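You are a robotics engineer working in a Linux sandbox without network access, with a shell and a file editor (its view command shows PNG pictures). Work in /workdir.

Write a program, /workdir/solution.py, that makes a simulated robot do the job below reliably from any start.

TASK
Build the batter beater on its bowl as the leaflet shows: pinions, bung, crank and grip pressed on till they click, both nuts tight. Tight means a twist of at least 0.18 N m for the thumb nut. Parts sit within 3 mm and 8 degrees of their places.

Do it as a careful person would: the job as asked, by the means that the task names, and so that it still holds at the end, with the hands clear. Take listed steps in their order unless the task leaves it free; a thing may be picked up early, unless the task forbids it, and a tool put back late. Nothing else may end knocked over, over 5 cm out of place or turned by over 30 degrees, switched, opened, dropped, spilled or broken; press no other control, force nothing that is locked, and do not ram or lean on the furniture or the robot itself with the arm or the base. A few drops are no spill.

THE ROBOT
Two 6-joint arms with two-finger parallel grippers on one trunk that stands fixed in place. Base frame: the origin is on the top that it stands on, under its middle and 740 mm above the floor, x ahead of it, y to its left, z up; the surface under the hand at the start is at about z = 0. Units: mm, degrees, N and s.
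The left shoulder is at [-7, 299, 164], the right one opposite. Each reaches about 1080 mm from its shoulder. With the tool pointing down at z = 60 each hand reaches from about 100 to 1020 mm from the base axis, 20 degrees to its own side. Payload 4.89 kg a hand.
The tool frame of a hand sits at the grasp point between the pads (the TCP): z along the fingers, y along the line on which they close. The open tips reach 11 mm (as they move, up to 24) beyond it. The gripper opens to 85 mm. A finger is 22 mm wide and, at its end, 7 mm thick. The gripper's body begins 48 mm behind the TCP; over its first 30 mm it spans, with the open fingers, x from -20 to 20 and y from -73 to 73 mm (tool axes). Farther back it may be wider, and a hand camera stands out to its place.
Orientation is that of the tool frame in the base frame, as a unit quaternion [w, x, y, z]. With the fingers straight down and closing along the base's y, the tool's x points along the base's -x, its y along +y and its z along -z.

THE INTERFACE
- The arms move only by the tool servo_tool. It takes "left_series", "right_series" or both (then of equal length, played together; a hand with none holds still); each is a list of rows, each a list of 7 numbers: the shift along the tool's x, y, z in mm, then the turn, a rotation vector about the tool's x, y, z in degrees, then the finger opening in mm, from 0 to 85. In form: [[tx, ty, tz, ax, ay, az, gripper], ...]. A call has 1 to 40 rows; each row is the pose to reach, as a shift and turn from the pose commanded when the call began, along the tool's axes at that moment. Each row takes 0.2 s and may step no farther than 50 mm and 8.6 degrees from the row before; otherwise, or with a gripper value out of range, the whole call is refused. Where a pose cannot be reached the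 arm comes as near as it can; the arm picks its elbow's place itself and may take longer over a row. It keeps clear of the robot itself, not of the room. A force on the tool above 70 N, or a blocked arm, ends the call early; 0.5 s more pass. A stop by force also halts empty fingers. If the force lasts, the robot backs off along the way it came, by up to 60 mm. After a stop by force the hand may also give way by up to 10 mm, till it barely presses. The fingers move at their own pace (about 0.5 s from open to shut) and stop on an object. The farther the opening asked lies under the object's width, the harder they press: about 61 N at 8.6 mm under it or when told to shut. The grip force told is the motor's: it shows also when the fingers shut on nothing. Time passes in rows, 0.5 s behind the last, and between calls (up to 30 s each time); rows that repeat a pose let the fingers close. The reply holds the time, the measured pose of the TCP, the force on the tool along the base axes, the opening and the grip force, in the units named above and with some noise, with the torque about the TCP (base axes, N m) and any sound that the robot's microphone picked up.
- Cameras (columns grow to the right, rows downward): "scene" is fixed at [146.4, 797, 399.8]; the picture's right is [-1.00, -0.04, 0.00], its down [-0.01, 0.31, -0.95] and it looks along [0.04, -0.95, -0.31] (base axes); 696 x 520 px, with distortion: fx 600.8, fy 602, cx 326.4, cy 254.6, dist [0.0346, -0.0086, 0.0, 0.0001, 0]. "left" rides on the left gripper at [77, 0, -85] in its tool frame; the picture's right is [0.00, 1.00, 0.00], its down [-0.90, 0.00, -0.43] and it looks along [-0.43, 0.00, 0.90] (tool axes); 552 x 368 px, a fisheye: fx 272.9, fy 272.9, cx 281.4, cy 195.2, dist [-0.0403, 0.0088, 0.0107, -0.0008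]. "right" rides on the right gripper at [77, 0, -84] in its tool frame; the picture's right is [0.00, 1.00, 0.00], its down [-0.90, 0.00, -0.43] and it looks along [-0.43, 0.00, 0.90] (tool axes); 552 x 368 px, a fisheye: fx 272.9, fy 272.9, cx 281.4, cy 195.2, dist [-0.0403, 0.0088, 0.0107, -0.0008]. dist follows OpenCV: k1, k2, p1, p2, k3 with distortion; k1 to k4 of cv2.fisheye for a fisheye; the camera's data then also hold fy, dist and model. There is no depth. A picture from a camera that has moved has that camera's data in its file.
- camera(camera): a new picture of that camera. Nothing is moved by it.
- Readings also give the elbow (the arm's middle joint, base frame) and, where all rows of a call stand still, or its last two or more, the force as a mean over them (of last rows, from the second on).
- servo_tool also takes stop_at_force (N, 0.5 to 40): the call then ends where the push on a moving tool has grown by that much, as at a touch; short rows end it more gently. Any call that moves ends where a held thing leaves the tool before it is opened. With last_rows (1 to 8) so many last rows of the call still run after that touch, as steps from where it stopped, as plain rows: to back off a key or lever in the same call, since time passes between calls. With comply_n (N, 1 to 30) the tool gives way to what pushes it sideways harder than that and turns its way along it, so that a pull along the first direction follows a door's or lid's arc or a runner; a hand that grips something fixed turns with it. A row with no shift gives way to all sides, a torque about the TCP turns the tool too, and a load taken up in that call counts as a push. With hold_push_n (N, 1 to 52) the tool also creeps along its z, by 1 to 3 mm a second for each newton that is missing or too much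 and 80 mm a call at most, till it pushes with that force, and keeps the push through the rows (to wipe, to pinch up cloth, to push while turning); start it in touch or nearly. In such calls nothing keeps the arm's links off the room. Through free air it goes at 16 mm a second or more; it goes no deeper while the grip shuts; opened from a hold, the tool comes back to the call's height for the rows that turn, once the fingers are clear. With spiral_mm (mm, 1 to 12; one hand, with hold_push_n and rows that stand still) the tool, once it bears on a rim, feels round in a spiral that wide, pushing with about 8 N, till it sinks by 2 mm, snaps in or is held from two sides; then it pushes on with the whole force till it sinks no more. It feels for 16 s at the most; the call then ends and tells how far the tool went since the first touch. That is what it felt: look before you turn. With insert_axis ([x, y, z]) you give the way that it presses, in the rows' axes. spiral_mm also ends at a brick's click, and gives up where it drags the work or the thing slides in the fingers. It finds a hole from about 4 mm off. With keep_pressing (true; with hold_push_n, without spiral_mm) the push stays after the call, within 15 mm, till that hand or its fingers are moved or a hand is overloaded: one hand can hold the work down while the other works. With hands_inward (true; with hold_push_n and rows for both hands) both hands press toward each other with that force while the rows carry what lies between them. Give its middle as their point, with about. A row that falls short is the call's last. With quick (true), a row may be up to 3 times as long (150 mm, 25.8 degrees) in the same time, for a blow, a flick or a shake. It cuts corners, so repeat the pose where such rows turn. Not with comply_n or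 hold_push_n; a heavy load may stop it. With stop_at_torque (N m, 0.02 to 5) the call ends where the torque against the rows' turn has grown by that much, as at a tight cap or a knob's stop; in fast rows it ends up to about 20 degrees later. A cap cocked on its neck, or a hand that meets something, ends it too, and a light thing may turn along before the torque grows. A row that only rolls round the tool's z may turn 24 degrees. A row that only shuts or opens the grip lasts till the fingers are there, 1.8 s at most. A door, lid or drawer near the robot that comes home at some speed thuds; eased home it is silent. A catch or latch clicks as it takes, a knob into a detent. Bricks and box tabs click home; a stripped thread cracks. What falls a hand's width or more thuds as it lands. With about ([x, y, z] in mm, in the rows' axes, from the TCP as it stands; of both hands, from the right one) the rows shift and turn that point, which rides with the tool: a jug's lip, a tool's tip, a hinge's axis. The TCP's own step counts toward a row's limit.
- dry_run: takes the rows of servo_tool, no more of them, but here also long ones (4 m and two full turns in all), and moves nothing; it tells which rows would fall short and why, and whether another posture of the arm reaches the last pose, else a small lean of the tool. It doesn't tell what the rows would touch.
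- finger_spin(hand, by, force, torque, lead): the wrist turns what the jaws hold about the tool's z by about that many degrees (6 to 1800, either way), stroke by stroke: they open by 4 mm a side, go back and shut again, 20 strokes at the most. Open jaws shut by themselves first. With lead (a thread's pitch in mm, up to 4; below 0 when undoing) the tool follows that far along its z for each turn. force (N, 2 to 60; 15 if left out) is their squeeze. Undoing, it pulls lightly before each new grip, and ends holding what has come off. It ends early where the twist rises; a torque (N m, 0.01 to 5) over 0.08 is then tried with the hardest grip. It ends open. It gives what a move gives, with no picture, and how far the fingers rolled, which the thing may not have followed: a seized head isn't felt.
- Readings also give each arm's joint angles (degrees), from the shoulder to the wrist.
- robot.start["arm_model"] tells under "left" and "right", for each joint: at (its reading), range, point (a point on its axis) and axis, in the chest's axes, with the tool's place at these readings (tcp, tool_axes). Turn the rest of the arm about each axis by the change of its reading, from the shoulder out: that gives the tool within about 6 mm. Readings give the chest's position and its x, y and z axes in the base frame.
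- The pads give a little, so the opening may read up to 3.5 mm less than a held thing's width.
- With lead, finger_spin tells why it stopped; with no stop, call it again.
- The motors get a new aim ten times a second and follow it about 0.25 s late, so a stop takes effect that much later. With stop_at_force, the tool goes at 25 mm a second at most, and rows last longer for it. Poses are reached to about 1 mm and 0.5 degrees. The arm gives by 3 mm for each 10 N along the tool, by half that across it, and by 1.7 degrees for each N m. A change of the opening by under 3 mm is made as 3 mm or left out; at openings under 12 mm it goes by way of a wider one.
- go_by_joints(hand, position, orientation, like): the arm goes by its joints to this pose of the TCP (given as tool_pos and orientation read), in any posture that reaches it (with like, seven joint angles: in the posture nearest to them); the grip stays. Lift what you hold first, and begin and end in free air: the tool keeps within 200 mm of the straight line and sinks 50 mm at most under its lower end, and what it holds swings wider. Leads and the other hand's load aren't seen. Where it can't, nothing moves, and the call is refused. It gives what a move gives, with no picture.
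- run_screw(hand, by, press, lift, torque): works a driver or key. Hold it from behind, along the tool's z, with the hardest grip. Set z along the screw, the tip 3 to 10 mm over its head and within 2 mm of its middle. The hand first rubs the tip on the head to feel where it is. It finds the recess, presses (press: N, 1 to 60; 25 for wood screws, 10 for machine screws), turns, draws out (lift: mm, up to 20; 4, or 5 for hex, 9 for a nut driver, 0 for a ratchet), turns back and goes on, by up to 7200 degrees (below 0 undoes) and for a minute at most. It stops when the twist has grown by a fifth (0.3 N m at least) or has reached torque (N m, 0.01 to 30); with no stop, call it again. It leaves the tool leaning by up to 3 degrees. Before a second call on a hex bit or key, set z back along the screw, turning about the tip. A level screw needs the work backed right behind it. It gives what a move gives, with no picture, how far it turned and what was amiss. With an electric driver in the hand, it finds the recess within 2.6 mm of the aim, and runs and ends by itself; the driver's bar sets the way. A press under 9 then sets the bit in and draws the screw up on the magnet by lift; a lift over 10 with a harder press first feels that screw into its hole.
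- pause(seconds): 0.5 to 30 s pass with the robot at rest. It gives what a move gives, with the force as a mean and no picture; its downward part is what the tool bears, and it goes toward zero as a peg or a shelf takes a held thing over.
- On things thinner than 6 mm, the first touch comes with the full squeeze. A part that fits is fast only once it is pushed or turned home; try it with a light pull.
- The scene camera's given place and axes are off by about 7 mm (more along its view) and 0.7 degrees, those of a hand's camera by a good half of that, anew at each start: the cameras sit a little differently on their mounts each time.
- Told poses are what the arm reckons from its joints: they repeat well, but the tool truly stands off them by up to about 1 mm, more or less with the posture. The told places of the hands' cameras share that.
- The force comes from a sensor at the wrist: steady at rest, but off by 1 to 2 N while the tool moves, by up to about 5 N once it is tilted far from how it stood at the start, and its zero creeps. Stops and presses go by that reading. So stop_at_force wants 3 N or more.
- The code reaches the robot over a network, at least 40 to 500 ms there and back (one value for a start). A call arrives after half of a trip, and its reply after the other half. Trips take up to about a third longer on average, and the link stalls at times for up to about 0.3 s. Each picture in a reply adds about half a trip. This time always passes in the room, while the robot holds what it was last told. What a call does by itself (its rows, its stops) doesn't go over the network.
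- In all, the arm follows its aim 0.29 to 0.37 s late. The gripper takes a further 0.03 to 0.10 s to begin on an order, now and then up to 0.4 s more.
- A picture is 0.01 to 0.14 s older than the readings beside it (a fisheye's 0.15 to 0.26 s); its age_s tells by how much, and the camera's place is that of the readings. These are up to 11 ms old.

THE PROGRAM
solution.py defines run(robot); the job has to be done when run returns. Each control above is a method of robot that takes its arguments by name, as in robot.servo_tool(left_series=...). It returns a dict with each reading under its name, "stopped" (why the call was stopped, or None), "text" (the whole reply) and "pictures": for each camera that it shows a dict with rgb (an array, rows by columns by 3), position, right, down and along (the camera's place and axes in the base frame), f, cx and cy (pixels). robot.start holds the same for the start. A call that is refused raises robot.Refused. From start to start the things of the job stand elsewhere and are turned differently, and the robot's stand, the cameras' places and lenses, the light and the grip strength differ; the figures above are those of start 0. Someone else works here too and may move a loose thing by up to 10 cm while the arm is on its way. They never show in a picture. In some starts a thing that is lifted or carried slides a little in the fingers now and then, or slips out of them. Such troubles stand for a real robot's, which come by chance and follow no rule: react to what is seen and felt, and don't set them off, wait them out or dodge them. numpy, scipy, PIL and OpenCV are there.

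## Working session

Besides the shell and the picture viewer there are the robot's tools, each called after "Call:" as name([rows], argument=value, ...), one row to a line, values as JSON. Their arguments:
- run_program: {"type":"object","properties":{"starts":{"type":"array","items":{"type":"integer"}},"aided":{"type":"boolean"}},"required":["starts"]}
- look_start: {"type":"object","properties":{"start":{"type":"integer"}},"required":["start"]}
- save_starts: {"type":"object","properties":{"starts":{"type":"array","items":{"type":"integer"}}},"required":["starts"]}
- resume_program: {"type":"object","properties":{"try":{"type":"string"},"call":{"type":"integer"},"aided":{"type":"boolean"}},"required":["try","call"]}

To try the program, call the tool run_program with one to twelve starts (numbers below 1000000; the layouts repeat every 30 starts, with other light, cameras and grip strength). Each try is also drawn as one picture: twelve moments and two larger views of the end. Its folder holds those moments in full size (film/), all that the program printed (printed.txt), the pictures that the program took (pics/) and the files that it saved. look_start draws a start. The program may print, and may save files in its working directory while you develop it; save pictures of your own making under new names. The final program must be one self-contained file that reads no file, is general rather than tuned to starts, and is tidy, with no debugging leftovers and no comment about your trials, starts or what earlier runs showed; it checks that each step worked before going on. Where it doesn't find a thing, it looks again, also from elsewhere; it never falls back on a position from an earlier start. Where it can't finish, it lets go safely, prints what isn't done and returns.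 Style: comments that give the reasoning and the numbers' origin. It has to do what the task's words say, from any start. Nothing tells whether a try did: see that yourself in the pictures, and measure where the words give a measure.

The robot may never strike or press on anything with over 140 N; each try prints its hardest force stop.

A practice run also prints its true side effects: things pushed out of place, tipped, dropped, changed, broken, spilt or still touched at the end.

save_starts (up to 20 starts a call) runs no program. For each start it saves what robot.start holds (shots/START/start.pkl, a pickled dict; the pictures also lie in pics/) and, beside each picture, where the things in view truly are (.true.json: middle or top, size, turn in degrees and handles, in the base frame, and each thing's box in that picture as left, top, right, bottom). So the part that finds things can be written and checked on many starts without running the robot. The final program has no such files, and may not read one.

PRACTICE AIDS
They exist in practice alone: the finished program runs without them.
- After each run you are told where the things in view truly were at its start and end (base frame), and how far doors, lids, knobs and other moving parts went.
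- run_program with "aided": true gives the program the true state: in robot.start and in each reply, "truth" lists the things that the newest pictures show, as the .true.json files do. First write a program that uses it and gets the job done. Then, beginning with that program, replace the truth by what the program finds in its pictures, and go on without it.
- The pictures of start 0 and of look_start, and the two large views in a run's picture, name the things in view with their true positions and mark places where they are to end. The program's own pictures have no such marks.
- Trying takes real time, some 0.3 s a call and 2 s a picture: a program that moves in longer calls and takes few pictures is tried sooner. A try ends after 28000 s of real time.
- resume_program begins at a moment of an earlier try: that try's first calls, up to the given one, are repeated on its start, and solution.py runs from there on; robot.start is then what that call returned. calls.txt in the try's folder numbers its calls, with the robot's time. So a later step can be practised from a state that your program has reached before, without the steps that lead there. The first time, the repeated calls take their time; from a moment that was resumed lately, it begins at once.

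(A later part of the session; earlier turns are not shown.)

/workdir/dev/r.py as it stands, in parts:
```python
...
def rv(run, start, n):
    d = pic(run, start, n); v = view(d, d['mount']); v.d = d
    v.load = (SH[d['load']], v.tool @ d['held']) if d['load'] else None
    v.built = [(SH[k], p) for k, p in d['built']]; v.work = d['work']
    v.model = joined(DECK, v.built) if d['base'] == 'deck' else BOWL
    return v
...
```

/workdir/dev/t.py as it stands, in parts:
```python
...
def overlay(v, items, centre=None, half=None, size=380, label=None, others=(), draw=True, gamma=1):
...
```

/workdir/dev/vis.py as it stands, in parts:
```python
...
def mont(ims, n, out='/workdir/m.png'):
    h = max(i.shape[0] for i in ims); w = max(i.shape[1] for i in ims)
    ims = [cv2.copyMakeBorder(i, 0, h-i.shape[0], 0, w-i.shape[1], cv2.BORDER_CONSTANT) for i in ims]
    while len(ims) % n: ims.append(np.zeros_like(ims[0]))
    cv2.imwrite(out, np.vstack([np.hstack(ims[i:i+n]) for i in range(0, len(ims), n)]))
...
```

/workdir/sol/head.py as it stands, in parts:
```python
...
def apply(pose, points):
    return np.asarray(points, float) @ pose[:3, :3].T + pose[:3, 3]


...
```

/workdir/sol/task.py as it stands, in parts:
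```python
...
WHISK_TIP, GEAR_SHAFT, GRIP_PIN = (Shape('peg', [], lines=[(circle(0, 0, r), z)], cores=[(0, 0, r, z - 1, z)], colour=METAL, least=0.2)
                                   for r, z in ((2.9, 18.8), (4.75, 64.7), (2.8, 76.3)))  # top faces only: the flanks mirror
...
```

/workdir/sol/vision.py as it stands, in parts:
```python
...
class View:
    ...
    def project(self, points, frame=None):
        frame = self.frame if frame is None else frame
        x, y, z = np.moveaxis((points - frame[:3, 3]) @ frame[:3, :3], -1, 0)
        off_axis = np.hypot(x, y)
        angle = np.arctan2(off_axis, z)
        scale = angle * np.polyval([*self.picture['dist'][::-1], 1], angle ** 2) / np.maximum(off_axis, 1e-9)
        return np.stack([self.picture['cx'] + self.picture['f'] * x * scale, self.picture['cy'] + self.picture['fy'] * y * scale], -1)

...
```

```bash
cd /workdir && cat dev/log.py dev/sum.py dev/r.py dev/t.py dev/vis.py dev/x1.py; ls runs | tail -8; ls runs/026_start9; nproc
```

```text
# ---- development only
import pickle as _pickle, traceback as _tb, builtins as _b
_LOG = open('log.txt', 'w', buffering=1)
def _log(*a): _b.print(*a, file=_LOG)
def print(*a): _b.print(f"[{_STATE['t']:.0f}s #{_STATE['n']} p{_STATE['pics']}]", *a); _log('PRINT', *a)
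def _six(T): return np.round(np.r_[T[:3, 3], Rotation.from_matrix(T[:3, :3]).as_euler('xyz', degrees=True)], 2).tolist()
_move = Arm.move
def _logged(self, *way, **kw):
    ok = _move(self, *way, **kw)
    goal = np.r_[way[-1], [np.nan]*(6-len(way[-1]))] if way else np.full(6, np.nan)
    err = [round(float(e), 1) for e in self.pose-goal if e == e]
    opts = {k: round(v, 2) for k, v in kw.items() if k not in ('step', 'turn', 'rest')}
    _log(f"  {self.hand[0]} {_STATE['t']:.0f}s #{_STATE['n']}", np.round(self.pose, 1).tolist(), 'err', err, 'F', self.force.tolist(), 'Mz', self.moment[2], 'gap', self.gap, _STATE['gf'].get(self.hand), opts or '', _STATE['extra'] or '', 'STOP' if self.stopped else '')
    return ok
Arm.move = _logged
_STATE = dict(t=0, n=0, pics=0, gf={}, extra=None, truth=None, tool={}, gap={}, job=None)
class _Spy:
    def __init__(self, robot): self._r = robot
    def __getattr__(self, name):
        f = getattr(self._r, name)
        if name not in ('servo_tool', 'camera', 'dry_run', 'pause', 'finger_spin', 'go_by_joints'): return f
        def call(**kw):
            rep = f(**kw); _STATE['n'] += 1
            if 'time_s' in rep: _STATE['t'] = rep['time_s']
            if name == 'dry_run': _log('  dry', rep['text'][:90])
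            if 'left_gripper_force' in rep and name != 'camera':
                for h in ('left', 'right'):
                    _STATE['gf'][h] = rep[h+'_gripper_force']; _STATE['tool'][h] = rep[h+'_tool_pos'], rep[h+'_orientation']; _STATE['gap'][h] = rep[h+'_finger_gap']
                skip = ('text', 'pictures', 'truth', 'chest axes', 'chest position', 'stopped', 'head pan, tilt')
                _STATE['extra'] = {k[:16]: ('force' if isinstance(v, str) and 'changed by as much' in v else str(v)[:80]) for k, v in rep.items() if k not in skip and not k.startswith(('left_', 'right_', 'time')) and 'allow a turn' not in k}
            if name == 'camera':
                h = kw['camera']; d = dict(rep['pictures'][h]); t = rep.get('truth')
                _STATE['truth'] = d['truth'] = (t['things'] if isinstance(t, dict) else t) or []
                d['tool'] = _STATE['tool'].get(h); d['gap'] = _STATE['gap'].get(h); d['hand'] = h; d['call'] = _STATE['n']
                j = _STATE['job']
                if j:
                    H = getattr(j, h); d['mount'] = H.mount.copy(); d['work'] = j.work; d['held'] = H.held if H.load else None; d['load'] = H.load and H.load.shape.name
                    d['built'] = [(s.name, p) for s, p in j.built]; d['base'] = j.base.name; d['todo'] = len(j.to_do); d['mounts'] = j.left.mount.copy(), j.right.mount.copy()
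                d['png'] = cv2.imencode('.png', d.pop('rgb'))[1]
                _pickle.dump(d, open(f"p{_STATE['pics']:03d}.pkl", 'wb')); _log(f"  pic p{_STATE['pics']:03d} #{_STATE['n']}"); _STATE['pics'] += 1
            return rep
        return call
def _wrap(cls, name, before=None, after=None):
    f = getattr(cls, name)
    def g(self, *a, **k):
        if before: _log(before(self, *a, **k))
        r = f(self, *a, **k)
        if after: _log(after(self, r, *a, **k))
        return r
    setattr(cls, name, g)
_like = likeness
def likeness(shape, pose, views, others=()):
    _STATE['like'] = r = _like(shape, pose, views, others); return r
_find = find
def find(*a, **k):
    r = _find(*a, **k); _STATE['found'] = [round(float(x[0]), 2) for x in r]; return r
def _tr(name): return [(t['centre'], t['yaw'], t['tilt']) for t in _STATE['truth'] or [] if name in t['name']]
_init = Job.__init__
def _ji(self, robot): _init(self, robot); _STATE['job'] = self
Job.__init__ = _ji
_wrap(Job, 'fit_part', lambda s, h, st: f'==== {st.shape.name} {st.place} t={_STATE["t"]:.0f} #{_STATE["n"]}')
for _n in ('take', 'approach', 'press', 'tighten', 'make_room', 'find_work'): _wrap(Job, _n, lambda *a, _n=_n, **k: f'-- {_n}')
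_wrap(Job, 'insert', lambda *a: '-- insert', lambda s, r, h, st, *a: f'* inserted {st.shape.name} height {s.height_of_load(h):.1f} seat {st.seat}')
_wrap(Job, 'calibrate', None, lambda s, r, h, d: f'* calibrated {_six(h.mount)} deck {r is not None and _six(r)} {_tr("deck")}')
_wrap(Job, 'survey', None, lambda s, r, *a: '* survey ' + ' | '.join(f'{k.name} {np.round(p[:3,3],1).tolist()} {yaw_of(p):.0f} {_like(k, p, s.survey_views):.2f}' for k, p in s.loose))
_wrap(Job, 'refit_work', None, lambda s, r, *a: f'* work {r} {s.work is not None and _six(s.work)} like {_STATE["like"]:.2f} {_tr("deck" if s.base is DECK else "bowl")}')
_wrap(Job, 'refit_load', None, lambda s, r, h, v: f'* held {_six(np.diag([1., -1, -1, 1]) @ h.held)} like {_like(h.load.shape, v.tool @ h.held, [v]):.2f}')
_wrap(Job, 'peg_offset', None, lambda s, r, *a: f'* peg {np.round(r, 2)} {_STATE["found"]}')
_wrap(Job, 'mesh_yaw', None, lambda s, r, *a: f'* mesh {r:.1f}')
_wrap(Job, 'choose_grasp', None, lambda s, r, *a: f'* grasp {np.round(r, 1)}')
_wrap(Job, 'check_seat', None, lambda s, r, h, st, pl: f'* seat {st.shape.name} {_six(r)} like {_STATE["like"]:.2f} {_tr(st.shape.name.split()[-1])}')
_wrap(Job, 'line_up', None, lambda s, r, h, pl, z: f'  lined {np.round(pl[:2, 3], 2)} miss {np.round((np.linalg.inv(s.work) @ h.frame @ h.held)[:2, 3] - pl[:2, 3], 2)} z {z:.1f}')
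_run = run
def run(robot):
    try: _run(_Spy(robot))
    except Exception: _log(_tb.format_exc()); _b.print(_tb.format_exc()[-600:])
"""short digest of runs: python sum.py 26"""
import sys, glob, re, numpy as np
for d in sorted(glob.glob(f'/workdir/runs/{int(sys.argv[1]):03d}_start*')):
    if len(sys.argv) > 2 and d.split('start')[1] not in sys.argv[2:]: continue
    out = []; cur = None; grip = 0
    for ln in open(d + '/log.txt'):
        if ln.startswith('===='):
            cur = dict(name=ln[5:].split(' (')[0].split()[-1], pecks=0, z=[], ev=[], strokes=0, mz=0); out.append(cur)
        elif cur is None: continue
        elif ln.startswith('  lined'): cur['pecks'] += 1
        elif ln.startswith('* held'): cur['z'].append(eval(ln[7:ln.index(']') + 1]))
        elif ln.startswith('PRINT') and 'built' not in ln: cur['ev'].append('!' + ln[6:].strip().replace('Trying again: ', '')[:60])
        elif ln.startswith('Traceback'): cur['ev'].append('!CRASH')
        elif ln.startswith('* work False'): cur['ev'].append('lost')
        elif ln.startswith('* grasp') and abs(float(ln[9:].strip('[] \n').split()[1])) > 1: cur['ev'].append('p')
        elif ln.startswith('  l ') or ln.startswith('  r '):
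            m = re.search(r"gap \S+ (\S+)", ln); grip = max(grip, float(m[1]) if m[1] != 'None' else 0)
            if 'snap' in ln:
                m = re.search(r"hold_push_n': (\d+)", ln); cur['ev'].append('snap' + (m[1] if m else '0'))
            elif 'heard' in ln: cur['ev'].append(re.search(r"'heard': '([^']*)", ln)[1])
            if 'stop_at_torque' in ln: cur['strokes'] += 1
            if cur['name'] == 'nut': cur['mz'] = max(cur['mz'], float(re.search(r'Mz (\S+)', ln)[1]))
            if 'out of' in ln or 'short' in ln: cur['ev'].append('SHORT')
    def f(c):
        s = f"{c['name']}:{c['pecks']}"
        if c['z']:
            z = [p[2] for p in c['z']]
            if max(z) - min(z) > 1.8: s += f" slid{max(z) - min(z):.1f}"
        if c['strokes']: s += f" {c['strokes']}x{c['mz']}"
        return ' '.join([s] + c['ev'])
    print(d.split('/')[-1], f'grip {grip:.0f}', '|', ' | '.join(map(f, out)))
"""views of a logged run"""
from t import *
import t as _t
exec(open('/workdir/sol/task.py').read(), _t._m.__dict__)
globals().update({k: v for k, v in _t._m.__dict__.items() if not k.startswith('__')})
SH = {s.name: s for s in (BOWL, WHISK, DECK, BUSH, BUNG, WASHER, GEAR, PINION, POST, BRIDGE, NUT, CRANK, GRIP)}
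def rv(run, start, n):
    d = pic(run, start, n); v = view(d, d['mount']); v.d = d
    v.load = (SH[d['load']], v.tool @ d['held']) if d['load'] else None
    v.built = [(SH[k], p) for k, p in d['built']]; v.work = d['work']
    v.model = joined(DECK, v.built) if d['base'] == 'deck' else BOWL
    return v
def tip(v, half=45, size=380, items=(), label=None, gamma=0.8, dz=24):
    return overlay(v, list(items), centre=v.project(apply(v.tool, [0, 0, dz])), half=half, size=size, label=label, gamma=gamma)
"""offline test helpers"""
import sys, time; sys.path.insert(0, '/workdir/dev')
from vis import *
import types
_m = types.ModuleType('solv'); sys.modules['solv'] = _m
exec(''.join(open(f'/workdir/sol/{n}.py').read() for n in ('head', 'motion', 'shapes', 'vision')), _m.__dict__)
globals().update({k: v for k, v in _m.__dict__.items() if not k.startswith('__')})
np.set_printoptions(precision=2, suppress=True, linewidth=200)
def view(d, mount):
    p, q = d['tool']; T = np.eye(4); T[:3, 3] = p
    T[:3, :3] = q if np.shape(q) == (3, 3) else Rotation.from_quat([*q[1:], q[0]]).as_matrix()
    v = View(d, mount, T, d.get('gap', 34)); t = d.get('truth'); v.truth = (t['things'] if isinstance(t, dict) else t) or []
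    return v
def six(T): return np.r_[T[:3, 3], Rotation.from_matrix(T[:3, :3]).as_rotvec(degrees=True)]
def true(v, name): return [t for t in v.truth if name in t['name']]
def overlay(v, items, centre=None, half=None, size=380, label=None, others=(), draw=True, gamma=1):
    if centre is None:
        uv = v.project(apply(items[0][1], items[0][0].points)); centre = (uv.min(0)+uv.max(0))/2; half = half or (uv.max(0)-uv.min(0)).max()*0.6+3
    s = size/(2*half); M = np.array([[s, 0, size/2-s*centre[0]], [0, s, size/2-s*centre[1]]])
    im = cv2.warpAffine(np.ascontiguousarray(v.picture['rgb'][..., ::-1]), M, (size, size), flags=cv2.INTER_CUBIC)
    if gamma != 1: im = (255*(im/255.)**gamma).astype(np.uint8)
    for sh, pose in items if draw else []:
        _, px, n = v.edges(sh, pose, others)
        if not len(px): continue
        for p, a in zip(px, v.agreement(px, n)):
            q = (M[:, :2] @ p+M[:, 2])*16; cv2.circle(im, (int(q[0]), int(q[1])), 18, (0, 255, 0) if a > 0.4 else (255, 0, 255), -1, cv2.LINE_AA, 4)
    if label: cv2.putText(im, label, (4, 14), 0, 0.45, (0, 255, 255), 1)
    return im
STARTS20 = (16, 9, 3, 4, 22, 25, 12, 17)
KIT = [(BUSH, 5, -164), (BUSH, 5, -230), (PINION, 63, -164), (PINION, 63, -230), (POST, 121, -164), (POST, 121, -230), (NUT, 5, -296), (NUT, 63, -296),
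       (WASHER, 121, -296), (GEAR, 188, -168), (GRIP, 185, -238), (BUNG, 185, -298), (CRANK, 258, -180)]
def kit(s): return [(sh, rigid(x, y+(50 if s == 4 else 0), 10)) for sh, x, y in KIT]
def left20(s):
    mount = np.eye(4); V = [view(pic(20, s, n), mount) for n in range(9, 13)]
    sel = [(sh, P) for sh, P in kit(s) if sh in (BUSH, POST, NUT, WASHER, BUNG)]
    ALL = Shape('all', [(x+P[0, 3], y+P[1, 3], r, a, b) for sh, P in sel for x, y, r, a, b in sh.drums], [(x+P[0, 3], y+P[1, 3], r, a, b) for sh, P in sel for x, y, r, a, b in sh.bores])
    best = []
    for dx in (-4, 0, 4):
        for dy in (-4, 0, 4):
            mount[:] = twist([dx, dy, 0, 0, 0, 0]); fit(ALL, rigid(z=10), V[:2], (0.01, 0, 0, 0, 0, 0), reach=5, mount_slack=(4, 4, 4, .6, .6, .6)); best.append((likeness(ALL, rigid(z=10), V[:2]), mount.copy()))
    mount[:] = max(best, key=lambda b: b[0])[1]
    fit(ALL, rigid(z=10), V, (0.01, 0, 0, 0, 0, 0), reach=8, mount_slack=(4, 4, 4, .6, .6, .6))
    return V
def left0():
    mount = np.eye(4); V = [view(pic(11, 0, f'cal{i}'), mount) for i in range(5)]
    D = fit(DECK, rigid(156, -13.5, 93.5, 2), V, (5, 5, 0.01, 0, 0, 5), reach=12, mount_slack=(4, 4, 6, .6, .6, .6))
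    return mount, D
import pickle, glob, numpy as np, cv2
def project(d, P):
    P = np.asarray(P, float) - d['position']
    x, y, z = P @ d['right'], P @ d['down'], P @ d['along']
    r = np.hypot(x, y); th = np.arctan2(r, z); k = d['dist']; t2 = th*th
    s = th*(1+t2*(k[0]+t2*(k[1]+t2*(k[2]+t2*k[3]))))/np.maximum(r, 1e-9)
    return np.stack([d['cx']+d['f']*x*s, d['cy']+d['fy']*y*s], -1)
def rect(d, o, u, v, w, h, s):
    X, Y = np.meshgrid(np.arange(-w/2, w/2, 1/s), np.arange(-h/2, h/2, 1/s))
    P = np.array(o) + X[..., None]*np.array(u) + Y[..., None]*np.array(v)
    m = project(d, P).astype(np.float32)
    return cv2.remap(d['rgb'][..., ::-1], m[..., 0], m[..., 1], cv2.INTER_CUBIC)
def load(p):
    d = pickle.load(open(p, 'rb'))
    if 'png' in d: d['rgb'] = cv2.imdecode(d.pop('png'), 1)
    return d
def pic(run, start, n): return load(f'/workdir/runs/{run:03d}_start{start}/' + (f'p{n:03d}' if isinstance(n, int) else n) + '.pkl')
def mont(ims, n, out='/workdir/m.png'):
    h = max(i.shape[0] for i in ims); w = max(i.shape[1] for i in ims)
    ims = [cv2.copyMakeBorder(i, 0, h-i.shape[0], 0, w-i.shape[1], cv2.BORDER_CONSTANT) for i in ims]
    while len(ims) % n: ims.append(np.zeros_like(ims[0]))
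    cv2.imwrite(out, np.vstack([np.hstack(ims[i:i+n]) for i in range(0, len(ims), n)]))
def big(d, s=1.2, label=None):
    im = cv2.resize(d['rgb'][..., ::-1], None, fx=s, fy=s, interpolation=cv2.INTER_CUBIC if s >= 1 else cv2.INTER_AREA)
    if label: cv2.putText(im, label, (5, 18), 0, 0.6, (0, 255, 255), 2)
    return im
def crop(d, P, half=50, size=480, label=None, gamma=1.0):
    P = np.array(P, float); a = P - d['position']; a /= np.linalg.norm(a)
    u = np.cross(a, [0, 0, 1.]); 
    u = u/np.linalg.norm(u) if np.linalg.norm(u) > 0.15 else -d['right']
    v = np.cross(a, u)
    im = rect(d, P, u, v, 2*half, 2*half, size/(2*half))
    if gamma != 1: im = (255*(im/255.)**gamma).astype(np.uint8)
    if label: cv2.putText(im, label, (5, 18), 0, 0.6, (0, 255, 255), 2)
    return im


def run(robot):
    robot = _Spy(robot)
    l = Arm(robot, 'left', -160); l.opening = 0
    for i in range(12):
        rep = robot.servo_tool(left_series=[[0, 0, 1.5, 0, 0, 0, 0], [0, 0, 3, 0, 0, 0, 0]], stop_at_force=4)
        l.read(rep, -160); _log(l.pose.round(1), l.force, l.moment, l.gap, rep['stopped'], _STATE['extra'])
        if rep['stopped'] or l.gap < 20:
            _log(rep['text'][:900]); robot.camera(camera='left'); break
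022_start16
023_start16
024_start16
025_start16
026_start14
026_start16
026_start4
026_start9
calls.txt
film
film.png
log.txt
p000.pkl
p001.pkl
p002.pkl
p003.pkl
p004.pkl
p005.pkl
p006.pkl
p007.pkl
p008.pkl
p009.pkl
p010.pkl
p011.pkl
p012.pkl
p013.pkl
p014.pkl
p015.pkl
p016.pkl
p017.pkl
p018.pkl
p019.pkl
p020.pkl
p021.pkl
p022.pkl
p023.pkl
p024.pkl
p025.pkl
p026.pkl
p027.pkl
p028.pkl
p029.pkl
p030.pkl
p031.pkl
p032.pkl
p033.pkl
p034.pkl
p035.pkl
p036.pkl
p037.pkl
p038.pkl
p039.pkl
p040.pkl
p041.pkl
p042.pkl
p043.pkl
p044.pkl
p045.pkl
p046.pkl
p047.pkl
p048.pkl
p049.pkl
p050.pkl
p051.pkl
p052.pkl
p053.pkl
p054.pkl
p055.pkl
p056.pkl
p057.pkl
p058.pkl
p059.pkl
p060.pkl
p061.pkl
p062.pkl
p063.pkl
p064.pkl
p065.pkl
p066.pkl
p067.pkl
p068.pkl
p069.pkl
p070.pkl
p071.pkl
p072.pkl
p073.pkl
p074.pkl
p075.pkl
p076.pkl
p077.pkl
p078.pkl
p079.pkl
p080.pkl
p081.pkl
p082.pkl
p083.pkl
p084.pkl
p085.pkl
p086.pkl
p087.pkl
p088.pkl
p089.pkl
p090.pkl
p091.pkl
p092.pkl
p093.pkl
p094.pkl
p095.pkl
p096.pkl
p097.pkl
p098.pkl
p099.pkl
p100.pkl
p101.pkl
p102.pkl
p103.pkl
p104.pkl
p105.pkl
p106.pkl
p107.pkl
p108.pkl
p109.pkl
p110.pkl
p111.pkl
p112.pkl
p113.pkl
p114.pkl
p115.pkl
p116.pkl
p117.pkl
pics
printed.txt
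solution.py
2
```

```bash
cd /workdir && python dev/sum.py 26; awk '/==== crank/{c++} c>=1' runs/026_start9/log.txt | cut -c1-210 | head -120
```

```text
026_start14 grip 50 | whisk:1 | whisk:1 | deck:4 | bush:0 !the bush was no longer there. | bush:2 p | bush:2 | bung:1 snap25 | washer:2 | gear:1 | pinion:1 snap25 | pinion:1 snap35 | post:0 !the post was no longer there. | post:2 | post:2 | bridge:1 | nut:1 13x0.27 p | nut:1 13x0.27 p lost | crank:16 lost !the crank did not go on. | crank:1 snap25 | grip:8 snap15
026_start16 grip 47 | whisk:1 | whisk:1 | deck:2 | bush:2 | bush:2 p | bung:2 snap15 | washer:1 | gear:1 | pinion:1 snap25 | pinion:16 !the pinion did not go on. | pinion:18 !the pinion did not go on. | pinion:19 !the pinion did not go on. | pinion:2 snap25 | post:1 | post:8 | bridge:4 | nut:1 13x0.27 p | nut:1 13x0.25 p !Stopped: a thumb nut did not come tight. Not done: thumb nut
026_start4 grip 49 | whisk:1 | whisk:1 | deck:2 | bush:2 p | bush:2 | bung:1 snap45 | washer:1 | gear:1 | pinion:1 snap35 | pinion:1 snap25 | post:2 | post:1 | bridge:1 | nut:1 13x0.32 | nut:1 13x0.34 | crank:1 lost snap35 | grip:16 slid9.2 !the grip did not go on. | grip:26 slid11.2 !the grip did not go on. | grip:1 slid7.4 thud !the grip was not seen on its seat. | grip:0 !Stopped: no grip was found. Not done: grip
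026_start9 grip 63 | whisk:1 | whisk:1 | deck:2 | bush:2 | bush:2 p | bung:2 snap25 | washer:1 | gear:1 | pinion:2 snap25 | pinion:1 snap25 | post:1 | post:2 | bridge:1 | nut:1 13x0.32 p | nut:1 13x0.32 p | crank:0 !the crank slipped out. | crank:16 p lost !the crank did not go on. | crank:16 !the crank did not go on. | crank:16 !the crank did not go on. | crank:17 !the crank did not go on. !Stopped: the crank could not be put on. Not done: crank, gri
==== crank (0, 0) t=975 #638
-- take
  dry every row is in reach
* grasp [-90.6  -0. ]
  l 979s #640 [258.1, -179.5, 104.6, -91.0, -0.1, -0.2] err [-0.9, 0.2, -1.4, -0.4, -0.1, -0.2] F [-0.8, 0.7, 0.2] Mz -0.01 gap 35.7 0.0 {'opening': 35.2}  
  pic p100 #641
  l 981s #642 [257.4, -180.2, 65.0, -90.5, -0.1, -0.2] err [-0.1, -0.0, -1.0, -0.0, -0.1, -0.2] F [-0.6, 0.5, -0.3] Mz 0.01 gap 35.7 0.1 {'stop_at_force': 6}  
  l 983s #643 [257.1, -180.4, 35.2, -90.5, -0.1, -0.2] err [-0.4, -0.2, -0.8, -0.0, -0.1, -0.2] F [-0.6, 0.2, 0.1] Mz 0.01 gap 35.7 0.0 {'stop_at_force': 5}  
  l 985s #644 [257.1, -180.4, 35.4, -90.5, -0.1, -0.2] err [] F [-0.8, 0.3, -0.1] Mz 0.01 gap 35.7 0.1   
  pic p101 #645
  l 986s #646 [257.3, -180.5, 36.7, -90.5, -0.1, -0.2] err [-0.1, -0.7, -0.5, -0.1, -0.1, -0.2] F [-0.9, 0.6, -0.3] Mz 0.0 gap 35.7 0.0   
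  l 987s #647 [256.5, -179.4, 36.5, -90.5, -0.3, 0.2] err [] F [-0.7, 0.3, -0.4] Mz 0.0 gap 19.2 61.3 {'opening': 0}  
  l 989s #648 [256.8, -179.6, 61.7, -90.5, -0.4, 0.2] err [-0.5, 0.2, -0.5] F [-0.8, 0.6, -1.3] Mz 0.01 gap 19.2 62.0   
-- approach
  l 990s #649 [252.1, -173.3, 208.0, -90.5, -0.3, 0.3] err [90.5, -163.1, -1.0, 2.6, -0.1, 0.1] F [-0.7, 0.3, -0.6] Mz -0.01 gap 0.0 49.5  {'stopped in row 5': 'the held thing left the tool; the commanded pose 
PRINT Trying again: the crank slipped out.
==== crank (0, 0) t=990 #649
-- take
  l 992s #650 [185.6, -250.5, 215.0, -89.8, 0.0, 0.2] err [0.6, -0.5, 0.0, 0.2, 0.0, 0.2] F [-0.6, 0.9, -0.7] Mz 0.01 gap 60.5 0.0 {'opening': 60}  
  pic p102 #651
  l 994s #652 [130.5, -305.8, 215.1, -89.8, 0.0, 0.2] err [0.5, -0.8, 0.1, 0.2, 0.0, 0.2] F [-0.6, 1.0, -0.8] Mz 0.01 gap 60.5 0.2 {'opening': 60}  
  pic p103 #653
  l 996s #654 [85.4, -250.4, 215.1, -89.8, 0.0, 0.2] err [0.4, -0.4, 0.1, 0.2, 0.0, 0.2] F [-0.4, 0.3, -0.6] Mz -0.01 gap 60.5 0.1 {'opening': 60}  
  pic p104 #655
* survey crank [246.2, -105.0, 10.0] 12 0.71 | grip [185.2, -238.1, 10.0] 0 0.63
  dry every row is in reach
* grasp [-77.8 -10. ]
  l 1002s #657 [246.9, -108.8, 104.9, -77.9, -9.8, -0.1] err [-0.2, 0.3, -0.7, -0.0, 0.2, -0.1] F [-0.4, 0.4, 0.0] Mz 0.01 gap 35.7 0.1 {'opening': 35.2}  
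  pic p105 #658
  l 1004s #659 [245.6, -109.8, 65.2, -77.0, -9.8, -0.0] err [-0.1, -0.1, -0.4, -0.1, 0.2, -0.0] F [-0.7, 0.8, 0.1] Mz 0.0 gap 35.7 0.0 {'stop_at_force': 6}  
  l 1006s #660 [245.7, -110.0, 35.8, -77.0, -9.8, -0.0] err [0.0, -0.3, 0.2, -0.1, 0.2, -0.0] F [-0.5, 0.6, -0.2] Mz 0.01 gap 35.7 0.2 {'stop_at_force': 5}  
  l 1008s #661 [245.7, -110.1, 35.9, -77.0, -9.8, -0.0] err [] F [-0.4, 0.6, -0.1] Mz 0.01 gap 35.7 0.0   
  pic p106 #662
  l 1009s #663 [245.8, -110.3, 36.0, -76.6, -10.2, -0.2] err [] F [-0.5, 0.6, 0.0] Mz 0.0 gap 19.2 62.0 {'opening': 0}  
  l 1011s #664 [245.5, -109.5, 61.1, -76.6, -10.2, -0.2] err [-0.2, 0.2, 0.5] F [-1.0, 0.5, -1.2] Mz -0.03 gap 19.2 61.4   
-- approach
  l 1014s #665 [162.3, -16.1, 209.7, -90.6, -10.4, -0.4] err [0.7, -0.8, -0.0, 0.4, -0.2, -0.3] F [-0.1, 0.3, -0.5] Mz 0.0 gap 19.2 61.3   
  pic p107 #666
* held [0.24, 0.67, -25.53, -10.2, -0.08, -90.04] like 0.53
* work False [161.68, -10.54, 93.99, 0.03, -0.01, -2.95] like 0.23 [([160.0, -20.0, 109.0], -104.0, 0)]
-- find_work
  l 1020s #667 [190.5, -50.7, 254.6, -90.2, -0.2, 0.2] err [0.5, -0.7, 0.8, -0.2, -0.2, 0.2] F [-1.0, 1.0, -0.6] Mz -0.01 gap 19.2 61.3   
  pic p108 #668
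  l 1052s #669 [189.8, 19.1, 254.1, -90.2, -0.2, 0.2] err [-0.2, -0.9, -0.1, -0.2, -0.2, 0.2] F [-1.0, 0.3, -0.5] Mz -0.01 gap 19.2 61.6   
  pic p109 #670
* work True [159.74, -19.44, 93.6, -0.1, -0.01, -13.58] like 0.72 [([160.0, -20.0, 109.0], -104.0, 0)]
  l 1084s #671 [159.3, -24.0, 209.0, -103.3, -9.9, -0.3] err [-0.0, 0.0, 0.2, 0.2, 0.2, -0.3] F [0.2, 1.2, 0.1] Mz 0.0 gap 19.2 61.6   
  pic p110 #672
* held [0.3, 0.8, -25.15, -10.19, -0.19, -90.58] like 0.59
* work True [159.85, -19.41, 93.93, -0.0, -0.08, -13.62] like 0.63 [([160.0, -20.0, 109.0], -104.0, 0)]
* peg [0.76 4.3 ] [0.41]
  l 1088s #673 [160.9, -20.4, 199.4, -103.2, -10.2, 0.0] err [-0.3, -0.2, 0.1, -0.2, -0.0, 0.0] F [-0.7, 0.5, -0.3] Mz 0.02 gap 19.2 61.9   
  l 1090s #674 [161.2, -20.4, 188.4, -103.2, -10.3, -0.0] err [-0.0, -0.2, 0.1, -0.2, -0.1, -0.0] F [-0.5, 0.6, 0.0] Mz 0.0 gap 19.2 61.8 {'stop_at_force': 5}  
  l 1091s #675 [161.3, -20.6, 188.5, -103.2, -10.2, 0.0] err [] F [-0.4, 0.7, 0.1] Mz 0.0 gap 19.2 61.7   
  pic p111 #676
* held [0.34, 0.89, -25.0, -10.18, -0.21, -90.77] like 0.54
* work True [159.6, -19.27, 94.22, -0.04, -0.02, -13.67] like 0.62 [([160.0, -20.0, 109.0], -104.0, 0)]
-- insert
  l 1096s #677 [161.3, -20.5, 186.2, -102.7, -10.1, 0.0] err [0.1, -0.5, -0.3, 0.2, 0.0, 0.1] F [-0.5, 0.2, 0.2] Mz 0.0 gap 19.2 62.2 {'stop_at_force': 5}  
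  l 1097s #678 [160.8, -20.0, 186.1, -102.9, -11.0, -0.8] err [-0.4, 0.0, -0.4, 0.1, 0.1, -0.1] F [-0.4, 0.6, 0.0] Mz 0.0 gap 19.2 61.8   
  lined [0.76 4.3 ] miss [-0.69  0.32] z 67.7
  l 1099s #679 [160.8, -19.8, 184.4, -102.9, -11.0, -0.8] err [-0.4, 0.2, 15.9] F [-0.6, 0.9, 0.1] Mz -0.01 gap 19.2 61.8 {'stop_at_force': 4} {'stopped in row 4': 'force'} STOP
  l 1100s #680 [160.5, -19.5, 186.2, -103.2, -10.3, -0.0] err [-0.4, 0.2, -0.3, 0.1, -0.1, 0.0] F [-0.6, 1.1, -0.3] Mz -0.02 gap 19.2 61.9 {'stop_at_force': 5}  
  l 1101s #681 [160.4, -19.8, 186.4, -103.0, -9.7, 1.0] err [-0.5, -0.1, -0.1, 0.2, 0.1, 0.0] F [-0.6, 0.7, -0.3] Mz -0.02 gap 19.2 61.7   
  lined [0.45 4.58] miss [-0.03 -0.4 ] z 67.7
  l 1102s #682 [160.7, -19.8, 184.3, -103.0, -9.7, 1.0] err [-0.2, -0.1, 15.9] F [-0.5, 1.0, 0.2] Mz -0.01 gap 19.2 61.3 {'stop_at_force': 4} {'stopped in row 3': 'force'} STOP
  l 1103s #683 [161.3, -20.8, 186.1, -102.2, -10.3, 0.0] err [0.2, -0.2, -0.2, 0.1, -0.1, 0.1] F [-0.5, 0.8, -0.4] Mz -0.01 gap 19.2 61.2 {'stop_at_force': 5}  
  lined [0.81 3.71] miss [ 0.23 -0.07] z 67.5
  l 1104s #684 [161.3, -20.9, 184.3, -102.2, -10.3, 0.0] err [0.2, -0.3, 15.9] F [-0.8, 0.6, 0.3] Mz 0.0 gap 19.2 62.1 {'stop_at_force': 4} {'stopped in row 3': 'force'} STOP
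  l 1105s #685 [161.4, -19.6, 186.2, -103.7, -10.3, -0.1] err [-0.3, -0.0, -0.1, -0.1, -0.1, -0.0] F [-0.9, 0.4, -0.5] Mz -0.04 gap 19.2 61.5 {'stop_at_force': 5}  
  lined [1.2  4.88] miss [-0.28 -0.02] z 67.5
  l 1107s #686 [161.5, -19.9, 184.1, -103.7, -10.3, -0.1] err [-0.2, -0.3, 15.7] F [-0.9, 0.4, 0.0] Mz -0.01 gap 19.2 61.8 {'stop_at_force': 4} {'stopped in row 3': 'force'} STOP
  l 1108s #687 [160.7, -20.4, 186.4, -102.1, -10.3, 0.0] err [0.3, -0.4, 0.3, -0.1, -0.1, 0.1] F [-0.4, 0.6, -0.6] Mz -0.01 gap 19.2 61.6 {'stop_at_force': 5}  
  l 1108s #688 [160.7, -19.8, 186.5, -102.3, -10.8, -1.2] err [0.3, 0.2, 0.4, -0.1, -0.0, -0.1] F [-0.7, 0.2, -0.6] Mz -0.01 gap 19.2 61.4   
  lined [-0.07  4.15] miss [-0.23  0.52] z 67.3
  l 1110s #689 [160.6, -19.9, 184.3, -102.3, -10.8, -1.2] err [0.2, 0.1, 16.5] F [-0.3, 0.4, 0.2] Mz 0.02 gap 19.2 62.1 {'stop_at_force': 4} {'stopped in row 3': 'force'} STOP
  l 1111s #690 [161.8, -20.9, 186.4, -103.6, -10.3, -0.1] err [0.1, -0.2, 0.0, 0.2, -0.1, -0.0] F [-0.8, 0.8, -0.6] Mz -0.03 gap 19.2 62.0 {'stop_at_force': 5}  
  lined [1.55 3.79] miss [ 0.06 -0.11] z 67.6
  l 1112s #691 [162.1, -21.2, 184.3, -103.6, -10.3, -0.1] err [0.4, -0.5, 16.1] F [-0.9, 0.8, 0.6] Mz -0.02 gap 19.2 62.0 {'stop_at_force': 4} {'stopped in row 3': 'force'} STOP
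  l 1113s #692 [161.2, -19.3, 186.4, -102.1, -10.3, 0.0] err [-0.0, -0.3, 0.1, -0.3, -0.1, 0.1] F [-0.5, 0.4, -0.5] Mz -0.03 gap 19.2 61.3 {'stop_at_force': 5}  
  lined [0.49 5.29] miss [ 0.1  -0.22] z 67.5
  l 1115s #693 [161.3, -19.2, 184.3, -102.1, -10.4, -0.0] err [0.1, -0.2, 16.1] F [-0.4, 0.8, 0.5] Mz -0.01 gap 19.2 61.1 {'stop_at_force': 4} {'stopped in row 4': 'force'} STOP
  l 1116s #694 [160.0, -21.0, 185.6, -103.9, -10.4, -0.0] err [-0.4, -0.1, -0.7, 0.1, -0.2, 0.0] F [-0.3, 0.9, -0.6] Mz -0.02 gap 19.2 61.3 {'stop_at_force': 5}  
  l 1117s #695 [160.2, -21.1, 185.7, -103.7, -10.3, 0.6] err [-0.2, -0.2, -0.6, 0.1, 0.1, -0.0] F [-0.4, 1.1, -0.5] Mz -0.02 gap 19.2 62.1   
  lined [0.25 3.31] miss [ 0.19 -0.2 ] z 67.6
  l 1118s #696 [159.9, -21.2, 184.5, -103.8, -10.3, 0.6] err [-0.5, -0.3, 15.6] F [-0.5, 1.5, 0.4] Mz -0.02 gap 19.2 61.6 {'stop_at_force': 4} {'stopped in row 4': 'force'} STOP
  l 1119s #697 [162.0, -20.2, 186.1, -101.8, -10.4, -0.0] err [-0.5, -0.3, -0.4, -0.1, -0.2, 0.0] F [-0.8, 0.8, -0.7] Mz -0.04 gap 19.2 61.4 {'stop_at_force': 5}  
  l 1120s #698 [162.5, -20.0, 186.0, -101.6, -10.9, 0.6] err [0.0, -0.1, -0.5, -0.1, -0.1, -0.2] F [-0.6, 0.7, -0.8] Mz -0.01 gap 19.2 61.5   
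  lined [1.88 4.7 ] miss [0.33 0.26] z 67.7
  l 1121s #699 [162.6, -19.8, 184.3, -101.7, -10.9, 0.6] err [0.1, 0.1, 15.6] F [-0.9, 0.6, 0.0] Mz -0.02 gap 19.2 61.6 {'stop_at_force': 4} {'stopped in row 3': 'force'} STOP
  l 1122s #700 [159.9, -18.7, 186.5, -103.9, -10.3, -0.1] err [-0.2, 0.6, 0.1, 0.3, -0.1, -0.1] F [-0.3, 0.7, -1.0] Mz -0.01 gap 19.2 61.4 {'stop_at_force': 5}  
  l 1123s #701 [159.9, -18.8, 186.4, -103.7, -9.1, 0.9] err [-0.2, 0.5, 0.0, 0.3, -0.0, 0.2] F [-0.2, 0.7, -0.3] Mz -0.01 gap 19.2 61.9   
  lined [-0.41  4.78] miss [ 0.1  -0.02] z 67.6
  l 1125s #702 [160.0, -19.0, 184.3, -103.7, -9.1, 0.9] err [-0.1, 0.3, 16.0] F [-0.8, 0.6, 0.4] Mz -0.02 gap 19.2 61.8 {'stop_at_force': 4} {'stopped in row 4': 'force'} STOP
  l 1126s #703 [161.1, -21.2, 186.3, -101.7, -10.4, -0.1] err [-0.5, 0.1, 0.1, -0.1, -0.3, -0.0] F [-0.8, 1.0, -0.9] Mz -0.02 gap 19.2 61.4 {'stop_at_force': 5}  
  l 1127s #704 [160.9, -21.2, 186.3, -101.5, -9.8, 1.1] err [-0.7, 0.1, 0.1, -0.1, -0.1, -0.0] F [-0.3, 0.6, -1.0] Mz -0.01 gap 19.2 61.8   
  lined [1.32 3.09] miss [-0.18 -0.14] z 67.4
  l 1128s #705 [160.9, -21.1, 184.4, -101.5, -9.8, 0.9] err [-0.7, 0.2, 16.2] F [-0.6, 0.7, -0.1] Mz 0.0 gap 19.2 62.0 {'stop_at_force': 4} {'stopped in row 3': 'force'} STOP
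  l 1129s #706 [161.0, -18.7, 186.2, -104.2, -10.1, -0.0] err [-0.8, 0.1, -0.2, 0.1, 0.1, 0.0] F [-0.9, 0.7, -0.6] Mz -0.02 gap 19.2 61.6 {'stop_at_force': 5}  
  l 1130s #707 [160.9, -18.7, 186.2, -103.9, -10.2, 1.3] err [-0.9, 0.1, -0.2, 0.1, -0.0, 0.1] F [-0.3, 0.8, -0.4] Mz -0.01 gap 19.2 61.3   
  lined [1.18 5.63] miss [-0.33 -0.05] z 67.6
  l 1131s #708 [161.1, -18.7, 184.2, -103.9, -10.2, 1.3] err [-0.6, 0.1, 15.8] F [-0.8, 0.6, 0.3] Mz -0.01 gap 19.2 61.7 {'stop_at_force': 4} {'stopped in row 3': 'force'} STOP
  l 1132s #709 [159.4, -19.9, 185.9, -101.3, -10.2, -0.1] err [-0.5, 0.5, -0.3, 0.2, -0.0, -0.0] F [-0.5, 1.0, -0.3] Mz -0.03 gap 19.2 61.7 {'stop_at_force': 5}  
  l 1133s #710 [159.8, -20.8, 186.0, -101.0, -9.3, 1.3] err [-0.1, -0.4, -0.2, 0.1, -0.1, -0.1] F [-0.8, 1.1, -0.8] Mz -0.03 gap 19.2 61.5   
  lined [-0.5   3.57] miss [ 0.56 -0.69] z 67.4
  l 1135s #711 [159.9, -20.9, 184.3, -101.0, -9.4, 1.2] err [-0.0, -0.5, 15.8] F [-0.8, 0.7, 0.2] Mz -0.01 gap 19.2 61.9 {'stop_at_force': 4} {'stopped in row 3': 'force'} STOP
  l 1136s #712 [162.1, -20.7, 186.1, -104.3, -10.2, -0.1] err [-0.3, 0.0, -0.1, 0.1, -0.1, 0.0] F [-0.9, 0.5, -0.7] Mz -0.03 gap 19.2 62.1 {'stop_at_force': 5}  
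  l 1137s #713 [162.0, -20.9, 186.2, -104.2, -10.1, 0.7] err [-0.4, -0.2, -0.0, 0.0, 0.2, 0.0] F [-0.7, 0.6, -0.8] Mz -0.02 gap 19.2 62.0   
  lined [2.24 3.97] miss [-0.03 -0.33] z 67.5
  l 1138s #714 [161.9, -21.0, 184.2, -104.2, -10.2, 0.7] err [-0.5, -0.3, 15.9] F [-0.9, 1.2, -0.1] Mz -0.04 gap 19.2 61.7 {'stop_at_force': 4} {'stopped in row 3': 'force'} STOP
  l 1139s #715 [160.7, -18.0, 186.3, -101.3, -10.3, -0.2] err [-0.0, 0.6, 0.1, 0.1, -0.1, -0.1] F [-0.7, 0.4, -0.6] Mz -0.03 gap 19.2 61.5 {'stop_at_force': 5}  
  l 1140s #716 [160.7, -18.2, 186.2, -101.1, -9.1, 0.1] err [-0.0, 0.4, 0.0, 0.1, -0.1, -0.3] F [-1.0, 0.6, -0.8] Mz -0.02 gap 19.2 61.7   
  lined [-0.14  5.59] miss [-0.06 -0.07] z 67.4
  l 1141s #717 [160.8, -18.6, 184.2, -101.1, -9.1, 0.1] err [0.1, -0.0, 15.9] F [-1.1, 0.3, 0.2] Mz -0.02 gap 19.2 61.9 {'stop_at_force': 4} {'stopped in row 4': 'force'} STOP
  l 1142s #718 [160.4, -21.1, 186.1, -104.5, -10.3, -0.2] err [-0.1, 0.4, -0.0, 0.1, -0.1, -0.1] F [-0.5, 0.6, -0.7] Mz -0.02 gap 19.2 62.0 {'stop_at_force': 5}  
  l 1143s #719 [159.7, -21.6, 186.3, -104.4, -8.8, 0.6] err [-0.8, -0.1, 0.2, 0.1, 0.2, 0.2] F [-0.4, 0.8, -0.9] Mz -0.02 gap 19.2 61.7   
  lined [0.55 2.69] miss [-0.45 -0.8 ] z 67.4
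  l 1144s #720 [160.6, -21.6, 184.3, -104.4, -8.8, 0.6] err [0.1, -0.1, 16.1] F [-0.6, 0.7, 0.1] Mz -0.02 gap 19.2 61.4 {'stop_at_force': 4} {'stopped in row 3': 'force'} STOP
PRINT Trying again: the crank did not go on.
==== crank (0, 0) t=1144 #720
```

```bash
cd /workdir && grep -n "^\* peg\|====" runs/026_start{9,14,4}/log.txt | awk '/crank|grip/{f=1} /whisk/{f=0} f' | cut -c1-120; cd dev && cat > /tmp/a.py <<'E'
from r import *
ims=[]
for s,n in ((9,110),(9,111)):
    v=rv(26,s,n); P=v.work
    ims.append(overlay(v,[(GEAR_SHAFT,P),v.load],centre=v.project(apply(P,[0,0,64.7])),half=60,size=500,label=f'{s} {n}',gamma=0.8))
    ims.append(overlay(v,[],centre=v.project(apply(P,[0,0,64.7])),half=60,size=500,label=f'{s} {n}',gamma=0.8))
mont(ims,2)
E
PYTHONPATH=. python /tmp/a.py
```

```text
runs/026_start9/log.txt:862:==== crank (0, 0) t=975 #638
runs/026_start9/log.txt:878:==== crank (0, 0) t=990 #649
runs/026_start9/log.txt:912:* peg [0.76 4.3 ] [0.41]
runs/026_start9/log.txt:981:==== crank (0, 0) t=1144 #720
runs/026_start9/log.txt:987:* peg [1.03 4.57] [0.4]
runs/026_start9/log.txt:1056:==== crank (0, 0) t=1207 #770
runs/026_start9/log.txt:1062:* peg [1.07 4.37] [0.46]
runs/026_start9/log.txt:1134:==== crank (0, 0) t=1274 #823
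runs/026_start9/log.txt:1140:* peg [0.98 4.65] [0.37]
runs/026_start14/log.txt:920:==== crank (0, 0) t=1225 #677
runs/026_start14/log.txt:946:* peg [-6.81 -2.  ] [0.22]
runs/026_start14/log.txt:1016:==== crank (0, 0) t=1358 #742
runs/026_start14/log.txt:1022:* peg [0.18 0.29] [0.4]
runs/026_start14/log.txt:1048:==== grip (0, -48.3) t=1398 #761
runs/026_start14/log.txt:1065:* peg [0.57 1.32] [0.37]
runs/026_start4/log.txt:857:==== crank (0, 0) t=1169 #632
runs/026_start4/log.txt:883:* peg [0.22 0.36] [0.34]
runs/026_start4/log.txt:909:==== grip (0, -48.3) t=1270 #665
runs/026_start4/log.txt:927:* peg [0.08 0.93] [0.37]
runs/026_start4/log.txt:998:==== grip (0, -48.3) t=1374 #727
runs/026_start4/log.txt:1004:* peg [2.09 1.48] [0.45]
runs/026_start4/log.txt:1108:==== grip (0, -48.3) t=1491 #802
runs/026_start4/log.txt:1114:* peg [0. 0.] []
runs/026_start4/log.txt:1133:==== grip (0, -48.3) t=1519 #815Traceback (most recent call last):
  File "/tmp/a.py", line 1, in <module>
    from r import *
  File "/workdir/dev/r.py", line 2, in <module>
    from t import *
  File "/workdir/dev/t.py", line 3, in <module>
    from vis import *
  File "/workdir/dev/vis.py", line 1, in <module>
    import pickle, glob, numpy as np, cv2
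ModuleNotFoundError: No module named 'cv2'
```

View /workdir/m.png

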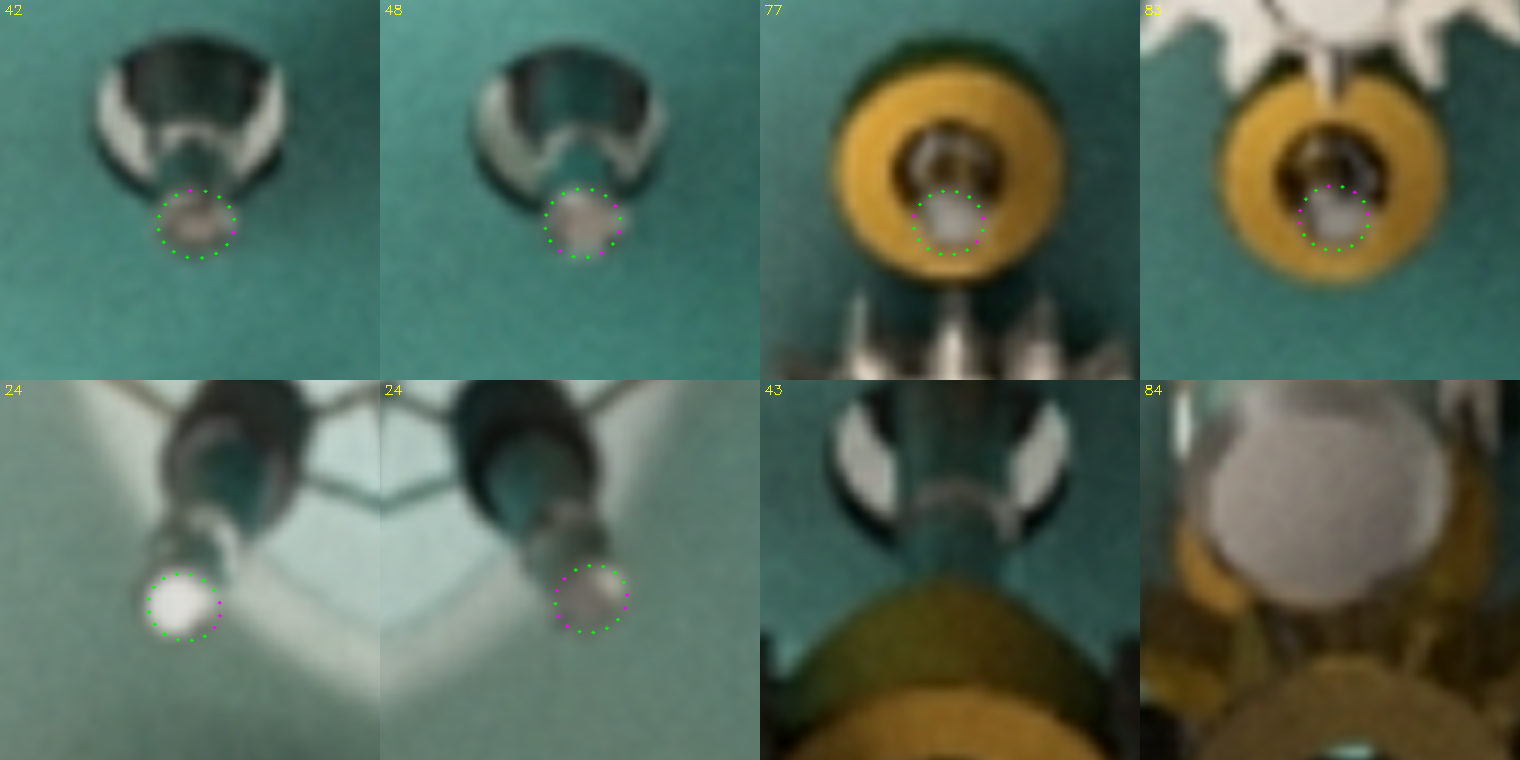

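```bash
cd /workdir/dev && echo $PYTHONPATH && cat > /workdir/p.sh <<'E'
#!/bin/bash
# run a python snippet from stdin with the dev helpers loaded
cd /workdir/dev && (echo "from r import *"; cat) > /workdir/dev/_s.py && python _s.py
E
chmod +x /workdir/p.sh; tail -n +2 /tmp/a.py | /workdir/p.sh
```

```text
(no output)
```

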